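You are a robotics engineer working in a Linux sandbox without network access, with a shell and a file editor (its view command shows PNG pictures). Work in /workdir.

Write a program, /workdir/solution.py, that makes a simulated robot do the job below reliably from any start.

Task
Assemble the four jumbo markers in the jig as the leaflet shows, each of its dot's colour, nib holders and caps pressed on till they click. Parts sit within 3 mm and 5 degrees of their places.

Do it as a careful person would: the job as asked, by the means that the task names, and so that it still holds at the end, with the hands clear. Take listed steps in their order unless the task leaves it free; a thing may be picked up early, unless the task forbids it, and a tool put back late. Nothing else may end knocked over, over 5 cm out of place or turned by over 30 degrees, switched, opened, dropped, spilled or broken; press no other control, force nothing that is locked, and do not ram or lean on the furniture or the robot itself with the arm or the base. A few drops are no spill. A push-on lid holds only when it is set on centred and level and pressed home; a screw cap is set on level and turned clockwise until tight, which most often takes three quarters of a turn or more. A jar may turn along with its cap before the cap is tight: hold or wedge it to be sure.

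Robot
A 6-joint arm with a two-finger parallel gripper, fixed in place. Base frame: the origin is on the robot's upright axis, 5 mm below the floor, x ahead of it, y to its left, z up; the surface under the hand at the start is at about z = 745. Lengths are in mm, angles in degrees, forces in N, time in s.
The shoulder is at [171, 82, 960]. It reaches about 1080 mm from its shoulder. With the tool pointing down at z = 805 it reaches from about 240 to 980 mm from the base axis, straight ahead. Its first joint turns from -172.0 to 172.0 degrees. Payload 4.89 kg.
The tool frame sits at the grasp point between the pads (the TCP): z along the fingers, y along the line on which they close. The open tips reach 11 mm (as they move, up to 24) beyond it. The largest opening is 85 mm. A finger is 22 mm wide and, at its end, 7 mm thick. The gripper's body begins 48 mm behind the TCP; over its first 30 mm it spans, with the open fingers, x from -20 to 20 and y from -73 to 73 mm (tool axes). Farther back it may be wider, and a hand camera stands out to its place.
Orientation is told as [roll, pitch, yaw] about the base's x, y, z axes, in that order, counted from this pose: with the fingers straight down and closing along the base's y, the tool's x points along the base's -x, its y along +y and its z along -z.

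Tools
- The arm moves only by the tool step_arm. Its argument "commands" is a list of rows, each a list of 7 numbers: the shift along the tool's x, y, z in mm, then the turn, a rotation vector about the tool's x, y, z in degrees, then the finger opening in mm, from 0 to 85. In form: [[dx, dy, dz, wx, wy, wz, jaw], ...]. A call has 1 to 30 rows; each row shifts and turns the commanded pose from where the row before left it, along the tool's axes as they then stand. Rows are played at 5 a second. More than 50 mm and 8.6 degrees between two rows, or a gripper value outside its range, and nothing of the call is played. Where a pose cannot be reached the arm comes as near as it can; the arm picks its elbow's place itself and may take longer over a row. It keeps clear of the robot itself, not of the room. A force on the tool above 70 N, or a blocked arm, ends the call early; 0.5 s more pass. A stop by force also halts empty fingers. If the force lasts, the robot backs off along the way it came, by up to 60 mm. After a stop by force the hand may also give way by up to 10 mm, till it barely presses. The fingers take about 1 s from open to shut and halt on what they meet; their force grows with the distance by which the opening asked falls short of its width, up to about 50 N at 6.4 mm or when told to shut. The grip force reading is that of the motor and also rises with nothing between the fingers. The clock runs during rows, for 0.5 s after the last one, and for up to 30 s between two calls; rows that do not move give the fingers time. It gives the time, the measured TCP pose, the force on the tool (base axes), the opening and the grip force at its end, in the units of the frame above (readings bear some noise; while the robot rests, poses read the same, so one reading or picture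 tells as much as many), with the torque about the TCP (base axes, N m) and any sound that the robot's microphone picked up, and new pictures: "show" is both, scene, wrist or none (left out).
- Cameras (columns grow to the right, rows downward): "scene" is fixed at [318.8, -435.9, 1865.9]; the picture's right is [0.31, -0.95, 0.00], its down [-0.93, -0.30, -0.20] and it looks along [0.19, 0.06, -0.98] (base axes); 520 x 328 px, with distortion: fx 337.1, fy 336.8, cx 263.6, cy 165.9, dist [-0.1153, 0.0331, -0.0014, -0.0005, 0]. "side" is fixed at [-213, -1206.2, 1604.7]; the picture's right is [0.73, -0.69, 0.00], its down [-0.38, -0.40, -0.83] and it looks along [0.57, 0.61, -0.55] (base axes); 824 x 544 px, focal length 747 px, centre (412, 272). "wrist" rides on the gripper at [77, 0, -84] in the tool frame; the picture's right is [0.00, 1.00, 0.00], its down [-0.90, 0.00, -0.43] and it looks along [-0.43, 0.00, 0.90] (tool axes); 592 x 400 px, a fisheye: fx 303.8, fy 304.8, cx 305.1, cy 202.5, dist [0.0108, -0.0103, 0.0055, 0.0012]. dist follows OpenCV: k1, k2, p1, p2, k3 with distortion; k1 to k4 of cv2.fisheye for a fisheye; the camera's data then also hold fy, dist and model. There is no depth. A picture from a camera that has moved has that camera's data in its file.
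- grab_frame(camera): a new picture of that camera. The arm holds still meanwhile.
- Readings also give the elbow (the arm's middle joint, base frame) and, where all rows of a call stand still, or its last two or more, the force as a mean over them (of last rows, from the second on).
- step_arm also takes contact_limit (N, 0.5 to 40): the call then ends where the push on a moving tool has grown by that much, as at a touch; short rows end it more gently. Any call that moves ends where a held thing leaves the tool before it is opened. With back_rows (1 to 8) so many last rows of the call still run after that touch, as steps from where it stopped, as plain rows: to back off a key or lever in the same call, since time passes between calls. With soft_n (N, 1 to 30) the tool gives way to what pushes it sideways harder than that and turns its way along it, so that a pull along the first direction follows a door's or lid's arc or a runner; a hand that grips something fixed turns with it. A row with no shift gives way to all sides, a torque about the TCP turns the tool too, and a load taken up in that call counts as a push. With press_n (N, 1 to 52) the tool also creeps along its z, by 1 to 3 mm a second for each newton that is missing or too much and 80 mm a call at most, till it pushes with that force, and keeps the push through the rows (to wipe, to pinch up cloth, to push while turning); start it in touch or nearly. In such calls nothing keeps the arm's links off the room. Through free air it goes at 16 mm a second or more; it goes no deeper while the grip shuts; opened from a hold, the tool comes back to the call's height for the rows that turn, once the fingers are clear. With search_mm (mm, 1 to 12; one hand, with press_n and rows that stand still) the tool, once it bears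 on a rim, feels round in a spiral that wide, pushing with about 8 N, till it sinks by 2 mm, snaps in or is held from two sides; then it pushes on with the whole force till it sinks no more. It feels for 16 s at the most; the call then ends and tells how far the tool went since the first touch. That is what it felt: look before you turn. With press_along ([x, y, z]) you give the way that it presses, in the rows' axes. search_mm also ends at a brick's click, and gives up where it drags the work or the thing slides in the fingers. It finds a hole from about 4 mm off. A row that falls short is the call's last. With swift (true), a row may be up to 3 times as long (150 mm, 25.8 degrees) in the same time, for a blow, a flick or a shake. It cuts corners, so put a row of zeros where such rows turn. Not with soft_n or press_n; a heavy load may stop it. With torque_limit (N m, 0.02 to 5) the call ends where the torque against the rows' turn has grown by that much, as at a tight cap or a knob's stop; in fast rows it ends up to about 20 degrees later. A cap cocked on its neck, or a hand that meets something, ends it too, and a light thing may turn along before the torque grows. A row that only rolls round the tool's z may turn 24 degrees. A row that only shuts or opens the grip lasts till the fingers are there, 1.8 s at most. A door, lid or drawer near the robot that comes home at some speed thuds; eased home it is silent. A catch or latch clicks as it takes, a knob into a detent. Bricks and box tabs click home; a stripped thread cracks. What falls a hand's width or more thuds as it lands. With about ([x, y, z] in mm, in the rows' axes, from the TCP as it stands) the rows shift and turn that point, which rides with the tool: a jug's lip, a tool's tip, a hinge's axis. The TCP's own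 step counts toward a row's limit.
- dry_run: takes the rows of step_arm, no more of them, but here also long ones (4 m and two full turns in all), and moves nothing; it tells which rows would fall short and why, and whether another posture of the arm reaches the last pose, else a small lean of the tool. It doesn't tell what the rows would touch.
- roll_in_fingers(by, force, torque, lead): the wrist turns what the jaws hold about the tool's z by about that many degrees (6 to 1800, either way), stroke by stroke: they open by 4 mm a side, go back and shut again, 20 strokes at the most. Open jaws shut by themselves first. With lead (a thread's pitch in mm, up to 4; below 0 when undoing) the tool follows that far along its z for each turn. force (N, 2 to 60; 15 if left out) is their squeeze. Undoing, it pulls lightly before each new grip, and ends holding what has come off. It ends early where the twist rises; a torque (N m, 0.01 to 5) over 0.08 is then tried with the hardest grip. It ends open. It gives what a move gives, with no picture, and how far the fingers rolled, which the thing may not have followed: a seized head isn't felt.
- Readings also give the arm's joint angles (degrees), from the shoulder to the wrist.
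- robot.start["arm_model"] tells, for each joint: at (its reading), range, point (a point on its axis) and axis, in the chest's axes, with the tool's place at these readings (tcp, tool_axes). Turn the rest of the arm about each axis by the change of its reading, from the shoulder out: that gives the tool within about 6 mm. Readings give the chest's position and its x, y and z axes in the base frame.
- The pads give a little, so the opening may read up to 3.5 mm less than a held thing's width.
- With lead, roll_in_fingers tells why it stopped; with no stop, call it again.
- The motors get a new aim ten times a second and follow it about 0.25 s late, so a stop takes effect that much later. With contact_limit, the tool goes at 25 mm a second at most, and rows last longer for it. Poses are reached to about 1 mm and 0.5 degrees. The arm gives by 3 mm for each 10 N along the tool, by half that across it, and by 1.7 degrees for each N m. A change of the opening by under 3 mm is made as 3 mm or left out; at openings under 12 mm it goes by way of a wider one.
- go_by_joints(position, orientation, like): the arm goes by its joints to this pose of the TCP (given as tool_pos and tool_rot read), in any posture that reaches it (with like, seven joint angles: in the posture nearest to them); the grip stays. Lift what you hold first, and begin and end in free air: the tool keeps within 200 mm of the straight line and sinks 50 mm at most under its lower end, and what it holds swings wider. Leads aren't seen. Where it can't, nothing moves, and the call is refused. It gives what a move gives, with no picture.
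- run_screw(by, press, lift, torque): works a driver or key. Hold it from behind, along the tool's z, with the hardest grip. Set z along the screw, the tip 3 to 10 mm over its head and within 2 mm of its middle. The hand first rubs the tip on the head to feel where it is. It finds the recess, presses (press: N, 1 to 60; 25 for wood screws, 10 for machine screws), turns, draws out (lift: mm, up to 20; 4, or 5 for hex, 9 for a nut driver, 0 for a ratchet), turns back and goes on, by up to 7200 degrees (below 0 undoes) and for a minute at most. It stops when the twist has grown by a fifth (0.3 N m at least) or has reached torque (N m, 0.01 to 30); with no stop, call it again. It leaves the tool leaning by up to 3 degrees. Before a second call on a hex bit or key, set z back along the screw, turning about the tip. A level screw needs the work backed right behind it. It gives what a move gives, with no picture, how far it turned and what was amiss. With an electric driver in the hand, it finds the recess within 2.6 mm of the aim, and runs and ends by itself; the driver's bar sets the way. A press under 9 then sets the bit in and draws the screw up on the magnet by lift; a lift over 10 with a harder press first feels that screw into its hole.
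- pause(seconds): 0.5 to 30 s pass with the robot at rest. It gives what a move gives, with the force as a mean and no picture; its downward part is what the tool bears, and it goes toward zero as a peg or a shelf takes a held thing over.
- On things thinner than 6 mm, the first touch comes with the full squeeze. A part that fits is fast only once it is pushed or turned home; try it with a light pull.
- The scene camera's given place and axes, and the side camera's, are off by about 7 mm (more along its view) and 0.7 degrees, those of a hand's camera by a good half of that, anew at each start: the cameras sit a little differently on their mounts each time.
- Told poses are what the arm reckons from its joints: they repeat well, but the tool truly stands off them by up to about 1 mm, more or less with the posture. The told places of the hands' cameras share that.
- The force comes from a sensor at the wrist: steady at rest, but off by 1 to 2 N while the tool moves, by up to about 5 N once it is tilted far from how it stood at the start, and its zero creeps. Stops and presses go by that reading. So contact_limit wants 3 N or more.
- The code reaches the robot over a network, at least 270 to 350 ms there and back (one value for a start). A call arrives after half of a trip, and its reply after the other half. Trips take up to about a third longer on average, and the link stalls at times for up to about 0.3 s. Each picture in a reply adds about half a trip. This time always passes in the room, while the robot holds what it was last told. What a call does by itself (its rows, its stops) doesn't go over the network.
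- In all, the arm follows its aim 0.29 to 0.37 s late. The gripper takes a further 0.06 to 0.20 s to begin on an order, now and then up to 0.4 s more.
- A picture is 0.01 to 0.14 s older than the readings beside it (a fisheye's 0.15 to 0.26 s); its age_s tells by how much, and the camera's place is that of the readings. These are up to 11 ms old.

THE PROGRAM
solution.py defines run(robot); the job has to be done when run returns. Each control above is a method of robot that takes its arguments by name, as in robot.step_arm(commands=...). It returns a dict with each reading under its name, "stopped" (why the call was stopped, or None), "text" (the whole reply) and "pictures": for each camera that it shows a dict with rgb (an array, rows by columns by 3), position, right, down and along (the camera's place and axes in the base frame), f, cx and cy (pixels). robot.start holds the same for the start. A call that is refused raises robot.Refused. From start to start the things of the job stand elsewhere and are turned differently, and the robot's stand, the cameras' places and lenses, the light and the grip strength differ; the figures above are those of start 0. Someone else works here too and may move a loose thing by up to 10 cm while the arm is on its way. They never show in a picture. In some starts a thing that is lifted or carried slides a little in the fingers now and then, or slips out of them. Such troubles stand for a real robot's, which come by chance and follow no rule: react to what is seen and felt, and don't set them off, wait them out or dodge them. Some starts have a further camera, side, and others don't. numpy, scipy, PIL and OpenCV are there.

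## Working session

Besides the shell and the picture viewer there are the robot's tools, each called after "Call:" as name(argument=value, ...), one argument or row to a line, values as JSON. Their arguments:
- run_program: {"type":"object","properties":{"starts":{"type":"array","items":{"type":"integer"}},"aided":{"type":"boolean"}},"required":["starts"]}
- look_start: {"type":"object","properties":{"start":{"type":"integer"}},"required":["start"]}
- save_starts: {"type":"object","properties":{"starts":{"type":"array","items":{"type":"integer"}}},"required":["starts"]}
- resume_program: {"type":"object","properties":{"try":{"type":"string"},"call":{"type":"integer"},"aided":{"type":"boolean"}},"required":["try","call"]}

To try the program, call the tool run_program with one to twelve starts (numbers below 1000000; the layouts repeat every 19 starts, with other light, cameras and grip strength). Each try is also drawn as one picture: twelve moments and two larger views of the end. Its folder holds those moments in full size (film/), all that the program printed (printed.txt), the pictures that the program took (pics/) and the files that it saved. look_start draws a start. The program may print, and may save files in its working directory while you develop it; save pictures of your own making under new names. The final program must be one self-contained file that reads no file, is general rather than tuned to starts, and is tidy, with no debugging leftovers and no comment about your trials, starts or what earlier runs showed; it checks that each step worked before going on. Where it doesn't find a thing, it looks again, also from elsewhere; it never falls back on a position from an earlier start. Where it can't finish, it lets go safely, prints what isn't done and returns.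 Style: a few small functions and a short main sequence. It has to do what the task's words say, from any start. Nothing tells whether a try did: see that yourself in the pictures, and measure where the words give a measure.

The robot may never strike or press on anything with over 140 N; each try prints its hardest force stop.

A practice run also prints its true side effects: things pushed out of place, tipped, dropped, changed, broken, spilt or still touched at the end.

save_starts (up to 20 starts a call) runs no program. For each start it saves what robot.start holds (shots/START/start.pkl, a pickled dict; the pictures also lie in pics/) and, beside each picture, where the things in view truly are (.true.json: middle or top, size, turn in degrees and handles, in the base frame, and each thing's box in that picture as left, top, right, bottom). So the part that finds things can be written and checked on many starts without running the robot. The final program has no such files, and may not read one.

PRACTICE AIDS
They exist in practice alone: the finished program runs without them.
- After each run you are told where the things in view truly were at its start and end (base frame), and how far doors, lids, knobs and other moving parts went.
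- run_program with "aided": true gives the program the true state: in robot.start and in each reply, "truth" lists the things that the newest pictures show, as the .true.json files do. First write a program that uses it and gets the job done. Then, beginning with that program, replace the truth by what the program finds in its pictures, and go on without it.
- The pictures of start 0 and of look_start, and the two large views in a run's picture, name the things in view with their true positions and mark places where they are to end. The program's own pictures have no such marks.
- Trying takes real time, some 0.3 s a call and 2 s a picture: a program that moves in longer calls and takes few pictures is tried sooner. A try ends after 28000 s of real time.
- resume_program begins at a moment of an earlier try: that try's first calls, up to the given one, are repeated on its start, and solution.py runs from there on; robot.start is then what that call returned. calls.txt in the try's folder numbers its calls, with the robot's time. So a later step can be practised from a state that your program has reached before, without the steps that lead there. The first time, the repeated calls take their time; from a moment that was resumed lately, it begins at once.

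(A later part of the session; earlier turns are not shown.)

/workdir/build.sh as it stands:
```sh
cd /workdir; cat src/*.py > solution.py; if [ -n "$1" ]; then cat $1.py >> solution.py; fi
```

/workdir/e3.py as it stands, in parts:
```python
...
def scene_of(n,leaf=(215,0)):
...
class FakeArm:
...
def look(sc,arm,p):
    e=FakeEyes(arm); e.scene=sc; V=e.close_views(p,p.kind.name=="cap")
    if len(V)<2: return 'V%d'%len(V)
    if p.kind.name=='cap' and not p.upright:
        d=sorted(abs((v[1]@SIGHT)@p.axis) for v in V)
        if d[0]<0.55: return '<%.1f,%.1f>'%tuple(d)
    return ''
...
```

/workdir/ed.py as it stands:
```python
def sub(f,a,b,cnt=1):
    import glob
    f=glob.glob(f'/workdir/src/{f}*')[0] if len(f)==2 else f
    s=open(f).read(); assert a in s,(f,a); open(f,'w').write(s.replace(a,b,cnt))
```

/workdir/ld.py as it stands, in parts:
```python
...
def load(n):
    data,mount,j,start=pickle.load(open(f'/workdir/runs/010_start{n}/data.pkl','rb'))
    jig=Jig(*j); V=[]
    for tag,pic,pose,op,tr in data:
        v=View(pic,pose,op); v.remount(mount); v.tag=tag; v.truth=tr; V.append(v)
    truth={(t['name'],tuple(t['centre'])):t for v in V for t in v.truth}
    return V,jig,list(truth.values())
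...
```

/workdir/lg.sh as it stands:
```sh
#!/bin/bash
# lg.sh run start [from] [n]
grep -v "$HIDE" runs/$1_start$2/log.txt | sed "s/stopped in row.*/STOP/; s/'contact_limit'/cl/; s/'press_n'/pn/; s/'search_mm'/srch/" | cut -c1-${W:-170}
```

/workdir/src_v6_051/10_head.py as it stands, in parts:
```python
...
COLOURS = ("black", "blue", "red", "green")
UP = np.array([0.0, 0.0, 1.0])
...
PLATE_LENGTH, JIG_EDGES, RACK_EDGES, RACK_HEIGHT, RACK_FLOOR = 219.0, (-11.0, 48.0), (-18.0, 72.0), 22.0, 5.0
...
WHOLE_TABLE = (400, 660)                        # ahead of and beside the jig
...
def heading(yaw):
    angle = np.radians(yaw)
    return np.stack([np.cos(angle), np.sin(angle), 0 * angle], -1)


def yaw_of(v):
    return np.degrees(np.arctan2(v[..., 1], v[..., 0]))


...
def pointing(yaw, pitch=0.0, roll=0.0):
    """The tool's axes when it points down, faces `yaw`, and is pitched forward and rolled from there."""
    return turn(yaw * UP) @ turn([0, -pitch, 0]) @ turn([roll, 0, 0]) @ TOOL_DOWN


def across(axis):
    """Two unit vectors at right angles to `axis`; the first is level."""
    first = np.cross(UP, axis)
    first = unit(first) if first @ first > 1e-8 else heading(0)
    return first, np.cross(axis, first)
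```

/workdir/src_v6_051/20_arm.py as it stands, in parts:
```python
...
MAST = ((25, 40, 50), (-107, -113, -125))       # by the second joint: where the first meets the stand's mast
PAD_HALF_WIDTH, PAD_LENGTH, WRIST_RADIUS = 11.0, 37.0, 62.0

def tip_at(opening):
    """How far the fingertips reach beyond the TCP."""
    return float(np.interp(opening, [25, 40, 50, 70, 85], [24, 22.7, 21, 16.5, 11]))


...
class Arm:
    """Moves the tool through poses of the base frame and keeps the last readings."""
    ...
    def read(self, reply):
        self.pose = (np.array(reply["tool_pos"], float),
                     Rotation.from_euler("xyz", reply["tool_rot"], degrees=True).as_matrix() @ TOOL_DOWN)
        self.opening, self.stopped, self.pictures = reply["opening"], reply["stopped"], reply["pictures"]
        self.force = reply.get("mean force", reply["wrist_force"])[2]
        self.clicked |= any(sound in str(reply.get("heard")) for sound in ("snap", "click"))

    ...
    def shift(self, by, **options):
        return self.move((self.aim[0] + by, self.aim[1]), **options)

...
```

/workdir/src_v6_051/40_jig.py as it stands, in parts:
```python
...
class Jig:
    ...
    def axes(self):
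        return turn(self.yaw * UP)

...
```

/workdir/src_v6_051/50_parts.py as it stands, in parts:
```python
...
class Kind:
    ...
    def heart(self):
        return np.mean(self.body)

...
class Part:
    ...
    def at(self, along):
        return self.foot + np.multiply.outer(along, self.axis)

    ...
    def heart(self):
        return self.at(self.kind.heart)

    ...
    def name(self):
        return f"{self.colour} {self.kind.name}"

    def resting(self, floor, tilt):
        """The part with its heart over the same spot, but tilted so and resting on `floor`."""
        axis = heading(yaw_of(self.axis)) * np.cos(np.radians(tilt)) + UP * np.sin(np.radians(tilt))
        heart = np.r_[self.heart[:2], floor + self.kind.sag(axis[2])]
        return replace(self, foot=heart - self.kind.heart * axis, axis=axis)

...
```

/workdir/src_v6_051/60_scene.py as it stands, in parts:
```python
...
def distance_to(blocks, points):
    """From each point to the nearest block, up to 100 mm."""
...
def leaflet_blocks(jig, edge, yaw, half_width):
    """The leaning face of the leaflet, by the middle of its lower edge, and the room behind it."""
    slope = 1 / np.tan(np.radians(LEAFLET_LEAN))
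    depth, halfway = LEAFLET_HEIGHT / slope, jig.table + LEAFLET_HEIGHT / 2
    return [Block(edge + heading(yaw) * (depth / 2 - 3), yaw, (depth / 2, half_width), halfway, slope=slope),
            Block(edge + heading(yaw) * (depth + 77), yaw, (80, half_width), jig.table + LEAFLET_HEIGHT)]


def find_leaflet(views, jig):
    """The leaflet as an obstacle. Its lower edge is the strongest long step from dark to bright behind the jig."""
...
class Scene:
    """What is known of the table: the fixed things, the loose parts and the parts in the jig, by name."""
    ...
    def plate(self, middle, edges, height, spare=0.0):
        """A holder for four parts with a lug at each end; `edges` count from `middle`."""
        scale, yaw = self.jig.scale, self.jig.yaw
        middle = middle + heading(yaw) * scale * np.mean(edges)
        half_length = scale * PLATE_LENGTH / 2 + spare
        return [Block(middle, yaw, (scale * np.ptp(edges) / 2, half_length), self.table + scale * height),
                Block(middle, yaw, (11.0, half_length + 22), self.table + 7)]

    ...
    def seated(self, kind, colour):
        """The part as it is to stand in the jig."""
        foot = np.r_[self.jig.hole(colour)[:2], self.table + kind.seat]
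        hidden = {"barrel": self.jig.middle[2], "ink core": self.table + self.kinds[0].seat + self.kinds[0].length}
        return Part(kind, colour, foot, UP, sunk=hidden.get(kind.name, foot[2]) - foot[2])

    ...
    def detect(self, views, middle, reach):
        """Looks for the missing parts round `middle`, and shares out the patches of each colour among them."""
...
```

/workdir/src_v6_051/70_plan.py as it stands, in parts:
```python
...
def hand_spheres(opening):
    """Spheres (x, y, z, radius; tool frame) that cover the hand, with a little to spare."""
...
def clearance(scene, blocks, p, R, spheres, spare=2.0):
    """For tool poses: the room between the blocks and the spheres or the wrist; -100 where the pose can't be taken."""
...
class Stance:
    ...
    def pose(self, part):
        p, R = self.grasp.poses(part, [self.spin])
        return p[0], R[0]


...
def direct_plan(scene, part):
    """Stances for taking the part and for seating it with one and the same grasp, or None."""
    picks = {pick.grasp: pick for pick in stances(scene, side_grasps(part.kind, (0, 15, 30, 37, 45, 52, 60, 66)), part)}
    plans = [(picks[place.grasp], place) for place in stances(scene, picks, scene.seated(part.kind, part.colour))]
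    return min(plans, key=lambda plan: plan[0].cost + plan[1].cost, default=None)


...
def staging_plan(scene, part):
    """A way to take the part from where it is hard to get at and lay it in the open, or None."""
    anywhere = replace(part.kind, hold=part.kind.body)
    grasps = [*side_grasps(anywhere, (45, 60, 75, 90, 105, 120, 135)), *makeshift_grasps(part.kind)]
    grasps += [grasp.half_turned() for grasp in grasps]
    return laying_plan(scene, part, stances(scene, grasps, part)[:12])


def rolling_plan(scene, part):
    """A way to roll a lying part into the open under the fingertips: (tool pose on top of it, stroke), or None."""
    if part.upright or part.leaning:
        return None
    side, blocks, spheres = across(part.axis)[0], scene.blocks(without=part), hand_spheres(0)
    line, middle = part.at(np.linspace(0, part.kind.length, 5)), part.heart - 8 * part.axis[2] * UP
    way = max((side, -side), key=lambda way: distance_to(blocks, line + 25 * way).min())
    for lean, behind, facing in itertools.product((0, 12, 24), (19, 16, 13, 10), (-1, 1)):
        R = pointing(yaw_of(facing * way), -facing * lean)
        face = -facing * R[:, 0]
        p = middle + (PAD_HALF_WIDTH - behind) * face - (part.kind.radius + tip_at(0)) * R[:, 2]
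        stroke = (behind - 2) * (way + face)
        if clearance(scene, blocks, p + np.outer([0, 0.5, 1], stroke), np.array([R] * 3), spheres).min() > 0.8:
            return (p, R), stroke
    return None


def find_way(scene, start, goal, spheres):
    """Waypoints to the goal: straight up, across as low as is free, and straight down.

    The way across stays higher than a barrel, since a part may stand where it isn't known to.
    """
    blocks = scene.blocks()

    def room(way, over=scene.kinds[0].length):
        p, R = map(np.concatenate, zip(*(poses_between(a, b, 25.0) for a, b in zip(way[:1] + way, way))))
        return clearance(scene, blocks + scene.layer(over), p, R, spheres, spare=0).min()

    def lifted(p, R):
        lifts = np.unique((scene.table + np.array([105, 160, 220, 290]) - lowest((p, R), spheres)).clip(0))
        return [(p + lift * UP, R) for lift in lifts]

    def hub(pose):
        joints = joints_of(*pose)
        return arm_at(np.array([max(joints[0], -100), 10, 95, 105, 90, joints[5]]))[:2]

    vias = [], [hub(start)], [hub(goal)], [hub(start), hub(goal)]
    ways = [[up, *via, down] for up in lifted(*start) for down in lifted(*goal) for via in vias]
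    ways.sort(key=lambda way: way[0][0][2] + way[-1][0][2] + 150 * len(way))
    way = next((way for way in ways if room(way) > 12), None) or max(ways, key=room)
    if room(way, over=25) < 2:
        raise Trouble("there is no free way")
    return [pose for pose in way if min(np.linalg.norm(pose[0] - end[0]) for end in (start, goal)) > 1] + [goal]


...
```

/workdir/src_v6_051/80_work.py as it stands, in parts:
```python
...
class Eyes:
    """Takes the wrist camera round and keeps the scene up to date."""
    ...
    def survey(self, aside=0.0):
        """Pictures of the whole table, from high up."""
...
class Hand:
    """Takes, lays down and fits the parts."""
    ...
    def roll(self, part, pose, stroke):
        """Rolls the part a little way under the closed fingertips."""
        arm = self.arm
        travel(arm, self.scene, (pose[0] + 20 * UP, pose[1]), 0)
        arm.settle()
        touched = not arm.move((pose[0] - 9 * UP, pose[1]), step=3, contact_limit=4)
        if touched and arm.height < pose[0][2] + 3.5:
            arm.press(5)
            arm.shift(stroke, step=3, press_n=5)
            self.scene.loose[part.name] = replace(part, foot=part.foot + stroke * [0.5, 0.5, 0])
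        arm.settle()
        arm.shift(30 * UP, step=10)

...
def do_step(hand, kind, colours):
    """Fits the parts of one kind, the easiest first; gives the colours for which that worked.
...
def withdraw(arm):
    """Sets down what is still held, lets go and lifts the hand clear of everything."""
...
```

```bash
cd /workdir && cat e6.py; sed -n 1,25p e3.py
```

```text
# dropped parts against walls: can they be looked at and taken?
from e3 import *
rng=np.random.default_rng(int(sys.argv[1]))
for it in range(int(sys.argv[2])):
    n=rng.integers(19); sc=scene_of(n,leaf=(250,0)); k=sc.kinds[(2,3,2,3,0,1)[it%6]]; c=COLOURS[rng.integers(4)]; p=sc.loose[f'{c} {k.name}']
    a,b=p.heart,sc.jig.hole(c); sc=sc.foreseen(p); del sc.built[p.name]
    for o in COLOURS:
        if rng.random()<.5: sc.built.pop(f'{o} {k.name}',0)
    B=sc.blocks()
    def gap(m,ax): return distance_to(B,m+np.linspace(-.5,.5,9)[:,None]*(k.length-k.radius)*ax).min()-k.radius
    while True:
        m=a+(b-a)*rng.random()+rng.normal(size=3)*15; m[2]=sc.table+k.radius; ax=heading(rng.random()*360)
        top=sc.floor_under(Part(k,c,m-k.heart*ax,ax))
        if top>sc.table and rng.random()<.3: m[2]=top+k.radius+.01
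        if gap(m,ax)>0: break
    side=across(ax)[0]; far=rng.exponential(120)*(m[2]<sc.table+20)
    while far>0:
        if gap(m+side,ax)>0: m=m+side
        else:
            alt=[x for x in (turn(s*UP)@ax for s in (1.5,-1.5)) if gap(m+side*.8,x)>0]
            if not alt: break
            ax=alt[0]; m=m+side*.8; side=across(ax)[0]; far-=3
        far-=1
    q=(m-sc.jig.middle)@sc.jig.axes
    if q[0]<-320: continue
    p=sc.loose[p.name]=Part(k,c,m-k.length/2*ax,ax); arm=FakeArm(); o=''; plan=None
    try:
        for _ in range(2):
            for w in (p.both_ways() if k.name=='ink core' else [p]):
                if plan:=direct_plan(sc,w): p=w; break
            if plan or o: break
            o+=make_room(sc,arm,p); p=sc.loose[p.name]
        if plan:
            o+=look(sc,arm,p); travel(arm,sc,plan[0].pose(p),plan[0].opening); arm.opening=plan[0].grasp.width; del sc.loose[p.name]
            travel(arm,sc,plan[1].pose(sc.seated(k,c)),load=plan[0].grasp.spheres(k))
    except Trouble: o+='NOWAY'; plan=None
    print('ok' if plan and 'V0' not in o else 'BAD',n,k.name[0],o or '-',(m-UP*sc.table).round().astype(int),q[:2].round(),'yaw %.0f'%wrap(yaw_of(ax)-sc.jig.yaw),flush=True)
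from solution import *
import pickle,sys,time
LAY=pickle.load(open('lay.pk','rb'))
def scene_of(n,leaf=(215,0)):
    mid,yaw,s,T=LAY[n]; table=np.median([t['foot_top_z'][0] for t in T if t['name'][0]=='j'])
    jig=Jig(np.r_[mid[:2],table+37*s],yaw,s,('green','red','blue','black')); sc=Scene(jig)
    K=dict(zip('minj',sc.kinds)); cnt=dict.fromkeys('minj',0)
    for t in T:
        c=t['name'][0]; k=K[c]; tilt=t['tilt'] if 10<t['tilt']<80 else 90*round(t['tilt']/90)
        a=turn(t['yaw']*UP)@turn([0,tilt,0])@UP; foot=np.array(t['centre'])-k.length/2*a
        if tilt in(0,90): foot[2]=table+(k.radius if tilt else 5*(c=='i'))
        p=Part(k,COLOURS[cnt[c]],foot,a,sunk=17*(c=='i')); cnt[c]+=1; sc.loose[p.name]=p
    sc.add_rack()
    far=max(((p.heart-jig.middle)@jig.axes)[0] for p in sc.loose.values() if abs(((p.heart-jig.middle)@jig.axes)[1])<260)
    edge=jig.middle+jig.axes@[max(leaf[0],far+45),leaf[1],0]; d=135
    sc.tall+=[Block(edge+heading(yaw)*(d/2-3),yaw,(d/2,235),table+145,slope=2.14),Block(edge+heading(yaw)*(d+77),yaw,(80,235),table+290)]
    return sc
def slant(g): return ('N' if g.cost==20 else round(angle_between(g.axes[:,2],-UP))) if abs(g.axes[1,2])<.5 else 'END'
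class FakeArm:
    def __init__(s): s.aim=(520*heading(0)+1000*UP,pointing(0)); s.jaw=s.opening=85; s.rows=0
    def move(s,*w,**k):
        for x in w: s.rows+=len(poses_between(s.aim,x)[0])+1; s.aim=x
        return True
class FakeEyes(Eyes):
    def picture(s): return s.arm.aim
```

```bash
cd /workdir && export OMP_NUM_THREADS=1 OPENBLAS_NUM_THREADS=1; ./build.sh; sed -n 25,45p e3.py; cat > e12.py <<'E'
# lone part at radius r, bearing, yaw (relative to radial): which plan exists?
from e3 import *
R=sorted(((round(float(np.hypot(*p.heart[:2]))),int(yaw_of(p.heart)),p.kind.name[0]) for n in range(19) for p in scene_of(n).loose.values()))
print('near',R[:6],'far',R[-14:],'bearings',sorted(R,key=lambda r:r[1])[:4],sorted(R,key=lambda r:r[1])[-3:])
sc=scene_of(0); sc.loose={}; sc.tall=[]
for ki,tilt in ((2,0),(2,-19),(3,0),(0,90),(0,0)):
    k=sc.kinds[ki]; print(k.name,tilt)
    for r in (1000,1050,1100,1150,1200):
        o=''
        for yaw in range(0,360,30) if tilt<90 else (0,):
            m=r*heading(-48); ax=heading(-48+yaw); p=Part(k,'red',m-k.heart*ax,ax).resting(sc.table,tilt); sc.loose={p.name:p}
            o+='D' if direct_plan(sc,p) else 'S' if staging_plan(sc,p) else 'r' if rolling_plan(sc,p) else '.'
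        try: v=look(sc,FakeArm(),p)
        except Trouble: v='NOWAY'
        print('  ',r,o,v,flush=True)
E
python3 e12.py
```

```text
    def picture(s): return s.arm.aim
def look(sc,arm,p):
    e=FakeEyes(arm); e.scene=sc; V=e.close_views(p,p.kind.name=="cap")
    if len(V)<2: return 'V%d'%len(V)
    if p.kind.name=='cap' and not p.upright:
        d=sorted(abs((v[1]@SIGHT)@p.axis) for v in V)
        if d[0]<0.55: return '<%.1f,%.1f>'%tuple(d)
    return ''
def make_room(sc,arm,p):
    o=''
    for _ in range(3):
        o+=look(sc,arm,p); st=staging_plan(sc,p)
        if st:
            o+='S%s(%.0f)>'%(slant(st[0].grasp),st[0].cost); travel(arm,sc,st[0].pose(p)); del sc.loose[p.name]
            travel(arm,sc,st[1].pose(st[2]),load=st[0].grasp.spheres(p.kind))
            sc.loose[p.name]=st[2]; return o
        r=rolling_plan(sc,p)
        if not r: return o+'NONE'
        o+='R%.0f'%(np.linalg.norm(r[1])/2); p=sc.loose[p.name]=replace(p,foot=p.foot+r[1]*[.5,.5,0])
    return o
if __name__=='__main__':
near [(456, -44, 'b'), (458, -22, 'b'), (469, -12, 'b'), (472, -21, 'n'), (482, 7, 'b'), (498, -21, 'n')] far [(925, 29, 'b'), (933, 2, 'b'), (942, -40, 'n'), (945, -49, 'n'), (950, -74, 'n'), (958, 0, 'i'), (985, -24, 'n'), (997, 1, 'i'), (1003, -10, 'b'), (1005, -51, 'c'), (1008, -78, 'c'), (1047, -43, 'n'), (1047, -41, 'n'), (1052, -13, 'b')] bearings [(850, -95, 'n'), (898, -90, 'c'), (737, -83, 'n'), (589, -81, 'n')] [(766, 78, 'i'), (797, 81, 'i'), (897, 86, 'b')]
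nib holder 0
   1000 SSSSDDDDDSSS 
   1050 SSSSDDDDDSSS 
   1100 SS...DDD...S 
   1150 ............ 
   1200 ............ V1
nib holder -19
   1000 SSSDDDDDDDSS 
   1050 SSSrDDDDD.SS 
   1100 .....DDD.... 
   1150 ............ 
   1200 ............ V1
cap 0
   1000 SSSSDDDDDSSS <0.2,0.8>
   1050 SSSSDDDDDSSS <0.0,0.8>
   1100 SS...DDD...S V1
   1150 ............ V1
   1200 ............ V1
barrel 90
   1000 D 
   1050 D 
   1100 D 
   1150 . 
   1200 . 
barrel 0
   1000 SSSrDDDDD.SS 
   1050 SSSrDDDDD.SS 
   1100 SS...DDD...S 
   1150 ............ 
   1200 ............ V1
```

```bash
cd /workdir && export OMP_NUM_THREADS=1 OPENBLAS_NUM_THREADS=1; python3 - <<'E'
from ed import sub
s=open('src/70_plan.py').read(); a=s.index('def rolling_plan'); b=s.index('def find_way')
s=s[:a]+'''def rolling_plan(scene, part):
    """A way to roll a lying part off a wall or in from the edge of reach: (tool pose touching it, stroke), or None.

    It rolls under the fingers' ends, or under their sides if they have to lean far.
    """
    if part.upright or part.leaning:
        return None
    side, blocks, spheres = across(part.axis)[0], scene.blocks(without=part), hand_spheres(0)
    line, middle = part.at(np.linspace(0, part.kind.length, 5)), part.heart - 8 * part.axis[2] * UP
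    way = max((side, -side), key=lambda way: min(distance_to(blocks, line + 25 * way).min(),
                                                 EASY_REACH - np.hypot(*(middle + 25 * way)[:2])))
    for lean, behind, facing in itertools.product((0, 12, 24, 32, 39, 45), (19, 16, 13, 10), (-1, 1)):
        R = pointing(yaw_of(facing * way), -facing * lean)
        ahead, down = -facing * R[:, 0], R[:, 2]
        normal, face, edge = (down, ahead, -ahead) if lean < 30 else (ahead, -down, ahead)
        p = middle - part.kind.radius * normal - behind * face - PAD_HALF_WIDTH * edge - tip_at(0) * down
        stroke = (behind - 2) * (way + face)
        if clearance(scene, blocks, p + np.outer([0, 0.5, 1], stroke), np.array([R] * 3), spheres).min() > 0.8:
            return (p, R), stroke
    return None


'''+s[b:]; open('src/70_plan.py','w').write(s)
sub('70','(45, 60, 75, 90, 105, 120, 135))','range(45, 151, 15))')
sub('20','''PAD_HALF_WIDTH, PAD_LENGTH''','''EASY_REACH = 1030.0                             # on the table, from the base's axis
PAD_HALF_WIDTH, PAD_LENGTH''')
sub('80','arm.shift(stroke, step=3, press_n=5)','arm.shift(stroke, step=3, press_n=5, press_along=(-UP @ pose[1]).tolist())')
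E
./build.sh; sed -i 's/(1000,1050,1100,1150,1200)/(1050,1075,1100,1120,1140)/; s/range(0,360,30)/range(0,360,15)/; /^print(.near/d' e12.py; python3 e12.py
```

```text
nib holder 0
   1050 SSSSSSSSDDDSDDDDDSSSSSSS 
   1075 SSSSSSSSSDDSDDDDSSSSSSSS 
   1100 SSS....S..DSDDD....S..SS 
   1120 ............DD.......... 
   1140 ........................ 
nib holder -19
   1050 SSSSSrrDDDDDDDDDDDrrSSSS 
   1075 SSSS.rrrDDDDDDDDDrrr.SSS 
   1100 SSS......DDDDDDD......SS 
   1120 .............D.......... 
   1140 ........................ 
cap 0
   1050 SSSSSSSSDDDSDDDDDSSSSSSS V1
   1075 SSSSSSSSSDDSDDDDSSSSSSSS V1
   1100 SSS....S..DSDDD....S..SS V1
   1120 SS.........SDD.........S V1
   1140 ........................ V1
barrel 90
   1050 D 
   1075 D 
   1100 D 
   1120 D 
   1140 . 
barrel 0
   1050 SSSSSrrrDDDSDDDDDrrrSSSS 
   1075 SSSS.rrr.DDSDDDD.rrr.SSS 
   1100 SSS......DDSDDDD......SS 
   1120 SSS.......DSDDD.......SS 
   1140 ............DD.......... 
```

```bash
cd /workdir && cat > exp3body.py <<'E'
def _run(robot):
    arm=Arm(robot); arm.jaw=arm.opening; eyes=Eyes(arm)
    eyes.mount,j=pickle.load(open('/workdir/runs/051_start114/data.pkl','rb'))[1:]
    sc=eyes.scene=Scene(Jig(*j)); jig=sc.jig; hand=Hand(arm,eyes)
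    sc.plates+=sc.plate(jig.middle+jig.axes@[11,315,0],RACK_EDGES,RACK_HEIGHT)
    for k in sc.kinds[:3]:
        for c in COLOURS if k.name!='nib holder' else ('green','red','blue'): sc.built[f'{c} {k.name}']=sc.seated(k,c)
    wall=sc.tall; sc.tall=wall+leaflet_blocks(jig,jig.middle+200*heading(jig.yaw),jig.yaw,500)
    V=eyes.survey(); sc.tall=wall+find_leaflet(V,jig); sc.detect(V,jig.middle,WHOLE_TABLE)
    do_step(hand,sc.kinds[2],['black']); withdraw(arm)
E
cat dev.py exp3body.py > exp.py; ./build.sh exp
```

```text
(no output)
```

Call:
resume_program(
  try="051_start114",
  call=322,
  aided=true,
)

```text
start 114: the program ran to its end; ended at 1035 s after 80 calls; force stops 0; side effects: none; picture: runs/052_start114/film.png
truly, at the start (base frame, mm): marker barrel middle [547.0, -110.0, 788.0], turned -58.0 degrees; ink core middle [604.0, 16.0, 796.0], turned -94.0 degrees; marker barrel middle [745.0, 65.0, 788.0], turned -145.0 degrees; ink core middle [598.0, -90.0, 796.0], turned -94.0 degrees; marker barrel middle [734.0, -345.0, 788.0], turned -70.0 degrees; ink core middle [608.0, 68.0, 796.0], turned -94.0 degrees; marker barrel middle [722.0, -91.0, 788.0], turned 163.0 degrees; ink core middle [601.0, -37.0, 796.0], turned -94.0 degrees; nib holder middle [768.0, -710.0, 757.0], turned 48.0 degrees; jumbo cap middle [437.0, -457.0, 757.0], turned -101.0 degrees; nib holder middle [531.0, -418.0, 757.0], turned -115.0 degrees; jumbo cap middle [427.0, -592.0, 757.0], turned 20.0 degrees; nib holder middle [684.0, -600.0, 757.0], turned -121.0 degrees; jumbo cap middle [624.0, -788.0, 757.0], turned 158.0 degrees; nib holder middle [492.0, -318.0, 757.0], turned -107.0 degrees; jumbo cap middle [439.0, -339.0, 757.0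], turned -3.0 degrees
truly, at the end (base frame, mm): marker barrel middle [601.0, -247.0, 793.0], turned -67.0 degrees; ink core middle [601.0, -246.0, 800.0], turned -109.0 degrees; marker barrel middle [598.0, -299.0, 793.0], turned 165.0 degrees; ink core middle [598.0, -299.0, 800.0], turned -110.0 degrees; marker barrel middle [594.0, -353.0, 793.0], turned -91.0 degrees; ink core middle [594.0, -353.0, 800.0], turned -136.0 degrees; marker barrel middle [591.0, -405.0, 793.0], turned 143.0 degrees; ink core middle [590.0, -406.0, 800.0], turned -127.0 degrees; nib holder middle [601.0, -247.0, 852.0], turned 93.0 degrees; jumbo cap middle [437.0, -457.0, 757.0], turned -101.0 degrees; nib holder middle [598.0, -299.0, 852.0], turned -172.0 degrees; jumbo cap middle [427.0, -592.0, 757.0], turned 20.0 degrees; nib holder middle [594.0, -353.0, 852.0], turned 170.0 degrees; jumbo cap middle [624.0, -788.0, 757.0], turned 158.0 degrees; nib holder middle [591.0, -405.0, 852.0], turned 172.0 degrees; jumbo cap middle [439.0, -339.0, 757.0], turned -3.0 degrees
```

```bash
cd /workdir && HIDE=zzz W=150 ./lg.sh 052 114 | head -50
```

```text
#20 t874 FIT black nib holder
  #24 inspect black nib holder m0.71 at [ 678.  -807.1  756.5] ax [ 0.82  0.47 -0.33] err [ 1.   0.1 -0.5] tilt 110 dyaw -109 2 
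  #24 roll black nib holder [-8. 13. -3.]
    #27 t899 10 {cl: 4} pos [658.9, -799.9, 786.5] F [0.2, 0.2, 0.2] op 0.0   
  #37 inspect black nib holder m0.76 at [ 685.2 -829.5  757.2] ax [0.83 0.56 0.  ] err [ 0.8  0.5 -0.2] tilt 90 dyaw 90 2 
  #37 take black nib holder slant 90 w 50.8 open 64.8 cost 37
   hover 1 m0.64 moved 1.5 err [-0.1  1.4 -0.2] tilt 90 dyaw 89
   hover 3 m0.70 moved 0.4 err [ 0.5  0.6 -0.2] tilt 90 dyaw 90
    #41 t935 1 {cl: 8} pos [681.4, -822.7, 771.2] F [0.3, 0.1, -0.1] op 64.8   
   held 50.8
  #43 lay black nib holder [ 339. -510.  757.]
    #45 t946 1 {cl: 5} pos [343.1, -523.5, 773.2] F [-0.5, 0.6, 3.3] op 50.8   
  #53 inspect black nib holder m0.66 at [ 345.1 -528.4  756.5] ax [ 0.61 -0.72 -0.33] err [ 0.9 -0.6 -0.5] tilt 110 dyaw 80 2 
  #53 take black nib holder slant 60 w 23.6 open 37.6 cost 4
   hover 1 m0.68 moved 0.3 err [ 0.8 -0.4 -0.5] tilt 110 dyaw 79
   hover 3 m0.66 moved 0.1 err [ 0.8 -0.5 -0.5] tilt 110 dyaw 80
    #57 t979 1 {cl: 8} pos [346.1, -529.9, 771.7] F [-0.7, -1.5, 0.0] op 37.2   
   held 24.4
   INHAND black nib holder [-0.7  0.1 -0.5] 0
  #62 insert black nib holder [ 586.  -241.6  848.7]
    #63 t998 26 {cl: 4} pos [586.2, -241.5, 856.2] F [0.1, -0.2, 1.0] op 24.4 STOP
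    #64 t1000 7 {pn: 15.07} pos [585.7, -242.0, 852.2] F [0.4, -0.2, 12.8] op 24.4   
    #65 t1002 7 {pn: 12.07} pos [585.7, -242.1, 852.2] F [0.6, -0.2, 11.1] op 24.0   
    #66 t1005 7 {pn: 2.07} pos [586.1, -241.9, 853.0] F [0.3, -0.3, 0.9] op 24.0   
  #68 PUSH black nib holder 874.2
    #71 t1016 2 {cl: 5} pos [600.9, -246.5, 878.8] F [-0.3, -0.1, 1.0] op 19.6 STOP
    #72 t1018 7 {pn: 12.06} pos [601.5, -247.5, 877.8] F [-0.9, 0.5, 12.8] op 19.6   
    #73 t1021 7 {pn: 20.06} pos [601.4, -247.6, 876.6] F [-1.2, -0.1, 19.9] op 17.2   
    #74 t1024 7 {pn: 28.06} pos [601.8, -247.9, 876.1] F [-1.9, 1.0, 27.7] op 17.2   
    #75 t1026 7 {pn: 36.06} pos [602.0, -247.4, 871.9] F [-3.5, 0.9, 36.0] op 17.2  snap 
    #76 t1028 7 {pn: 2.06} pos [600.9, -246.8, 872.8] F [-0.6, -0.1, 2.7] op 17.2   
   pushed True
END calls 80 pics 21 clock 1035.0 real 116 cpu 10
```

```bash
cd /workdir && python3 - <<'E'
from ed import sub
sub('70','(0, 12, 24, 32, 39, 45)','(0, 32, 39, 45, 12, 24)')
E
./build.sh exp
```

```text
(no output)
```

Call:
resume_program(
  try="051_start114",
  call=322,
  aided=true,
)

```text
start 114: the program ran to its end; ended at 1030 s after 79 calls; force stops 0; side effects: none; picture: runs/053_start114/film.png
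truly, at the start (base frame, mm): marker barrel middle [547.0, -110.0, 788.0], turned -58.0 degrees; ink core middle [604.0, 16.0, 796.0], turned -94.0 degrees; marker barrel middle [745.0, 65.0, 788.0], turned -145.0 degrees; ink core middle [598.0, -90.0, 796.0], turned -94.0 degrees; marker barrel middle [734.0, -345.0, 788.0], turned -70.0 degrees; ink core middle [608.0, 68.0, 796.0], turned -94.0 degrees; marker barrel middle [722.0, -91.0, 788.0], turned 163.0 degrees; ink core middle [601.0, -37.0, 796.0], turned -94.0 degrees; nib holder middle [768.0, -710.0, 757.0], turned 48.0 degrees; jumbo cap middle [437.0, -457.0, 757.0], turned -101.0 degrees; nib holder middle [531.0, -418.0, 757.0], turned -115.0 degrees; jumbo cap middle [427.0, -592.0, 757.0], turned 20.0 degrees; nib holder middle [684.0, -600.0, 757.0], turned -121.0 degrees; jumbo cap middle [624.0, -788.0, 757.0], turned 158.0 degrees; nib holder middle [492.0, -318.0, 757.0], turned -107.0 degrees; jumbo cap middle [439.0, -339.0, 757.0], turned -3.0 degrees
truly, at the end (base frame, mm): marker barrel middle [602.0, -247.0, 793.0], turned -68.0 degrees; marker barrel middle [598.0, -299.0, 793.0], turned 165.0 degrees; marker barrel middle [594.0, -353.0, 793.0], turned -91.0 degrees; marker barrel middle [591.0, -405.0, 793.0], turned 143.0 degrees; nib holder middle [602.0, -247.0, 852.0], turned 173.0 degrees; jumbo cap middle [437.0, -457.0, 757.0], turned -101.0 degrees; nib holder middle [598.0, -299.0, 852.0], turned -172.0 degrees; jumbo cap middle [427.0, -592.0, 757.0], turned 20.0 degrees; nib holder middle [594.0, -353.0, 852.0], turned 170.0 degrees; jumbo cap middle [624.0, -788.0, 757.0], turned 158.0 degrees; nib holder middle [591.0, -405.0, 852.0], turned 172.0 degrees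; jumbo cap middle [439.0, -339.0, 757.0], turned -3.0 degrees; leaflet middle [884.0, -320.0, 875.0], turned -97.0 degrees
```

```bash
cd /workdir && HIDE=zzz W=150 ./lg.sh 053 114 | head -24
```

```text
#20 t875 FIT black nib holder
  #24 inspect black nib holder m0.67 at [ 678.  -807.1  756.5] ax [ 0.82  0.47 -0.33] err [ 1.   0.1 -0.5] tilt 110 dyaw -109 2 
  #24 roll black nib holder [-11.  19.  12.]
    #27 t900 10 {cl: 4} pos [674.5, -826.0, 773.3] F [0.2, 0.3, 0.0] op 0.0   
  #38 inspect black nib holder m0.65 at [ 674.5 -790.1  756.5] ax [ 0.94 -0.07 -0.33] err [ 1.5 -0.9 -0.5] tilt 110 dyaw -65 2 
  #38 take black nib holder slant 150 w 23.6 open 37.6 cost 9
   hover 1 m0.59 moved 0.7 err [ 2.2 -0.8 -0.5] tilt 110 dyaw -64
   hover 3 m0.62 moved 0.2 err [ 1.7 -0.7 -0.5] tilt 110 dyaw -64
    #43 t942 1 {cl: 8} pos [652.9, -788.5, 776.3] F [-0.3, -0.1, -0.3] op 38.0   
   held 24.4
  #45 lay black nib holder [ 339. -510.  757.]
    #47 t952 1 {cl: 5} pos [325.6, -507.2, 769.6] F [-0.2, -0.1, 1.4] op 24.4   
  #53 inspect black nib holder m0.63 at [ 359.4 -510.4  756.5] ax [ 0.89 -0.31 -0.33] err [ 1.6 -0.6 -1.5] tilt 109 dyaw -34 2 
  #53 take black nib holder slant 66 w 23.6 open 37.6 cost 4
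   hover 1 m0.69 moved 0.2 err [ 1.7 -0.8 -1.5] tilt 109 dyaw -34
   hover 3 m0.65 moved 0.1 err [ 1.6 -0.8 -1.5] tilt 109 dyaw -34
    #57 t977 1 {cl: 8} pos [359.2, -510.4, 772.2] F [-0.4, -0.8, 0.5] op 37.6   
   held 24.4
   INHAND black nib holder [-1.1  0.2 -0.4] 1
  #62 insert black nib holder [ 585.9 -241.5  845.9]
    #63 t995 26 {cl: 4} pos [586.9, -243.1, 853.6] F [-0.1, 0.1, 1.1] op 24.4 STOP
    #64 t998 7 {pn: 14.9} pos [586.4, -242.6, 850.0] F [-0.1, 0.0, 12.9] op 24.4   
    #65 t1000 7 {pn: 11.9} pos [586.6, -242.8, 849.9] F [-0.2, 0.7, 11.1] op 24.4   
    #66 t1002 7 {pn: 1.9} pos [586.5, -242.8, 850.4] F [-0.1, -0.3, 1.3] op 24.4   
```

```bash
cd /workdir && ls && cat build.sh && wc -l src/*.py
```

```text
b1.py
base.py
build.sh
c1.py
cal0.pk
cal0.py
collect.py
d1.py
d2.py
d3.py
d4.py
d5.py
d6.py
d7.py
dev.py
e1.py
e10.py
e11.py
e12.py
e2.py
e3.py
e4.py
e5.py
e6.py
e7.py
e7s.py
e8.py
e9.py
ed.py
exp.py
exp2body.py
exp3body.py
expbody.py
exphead.py
h1.py
i0.py
i1.py
lay.pk
ld.py
lg.sh
m1.py
m2.py
m3.py
mont.py
o1.py
o2.py
o3.py
o4.py
o5.py
o6.py
old.py
p1.py
pics
pk.py
r1.py
r2.py
r3.py
reg
runs
s1.py
s2.py
s3.py
s4.py
s5.py
shots
solution.py
src
src_v1
src_v2_031
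src_v3_044
src_v4_047
src_v5_050
src_v6_051
st1.py
start0
t1.py
t2.py
t3.py
tb.sh
tb2.sh
tr.py
v
cd /workdir; cat src/*.py > solution.py; if [ -n "$1" ]; then cat $1.py >> solution.py; fi
   87 src/10_head.py
  153 src/20_arm.py
   88 src/30_view.py
   81 src/40_jig.py
  193 src/50_parts.py
  267 src/60_scene.py
  242 src/70_plan.py
  428 src/80_work.py
 1539 total
```

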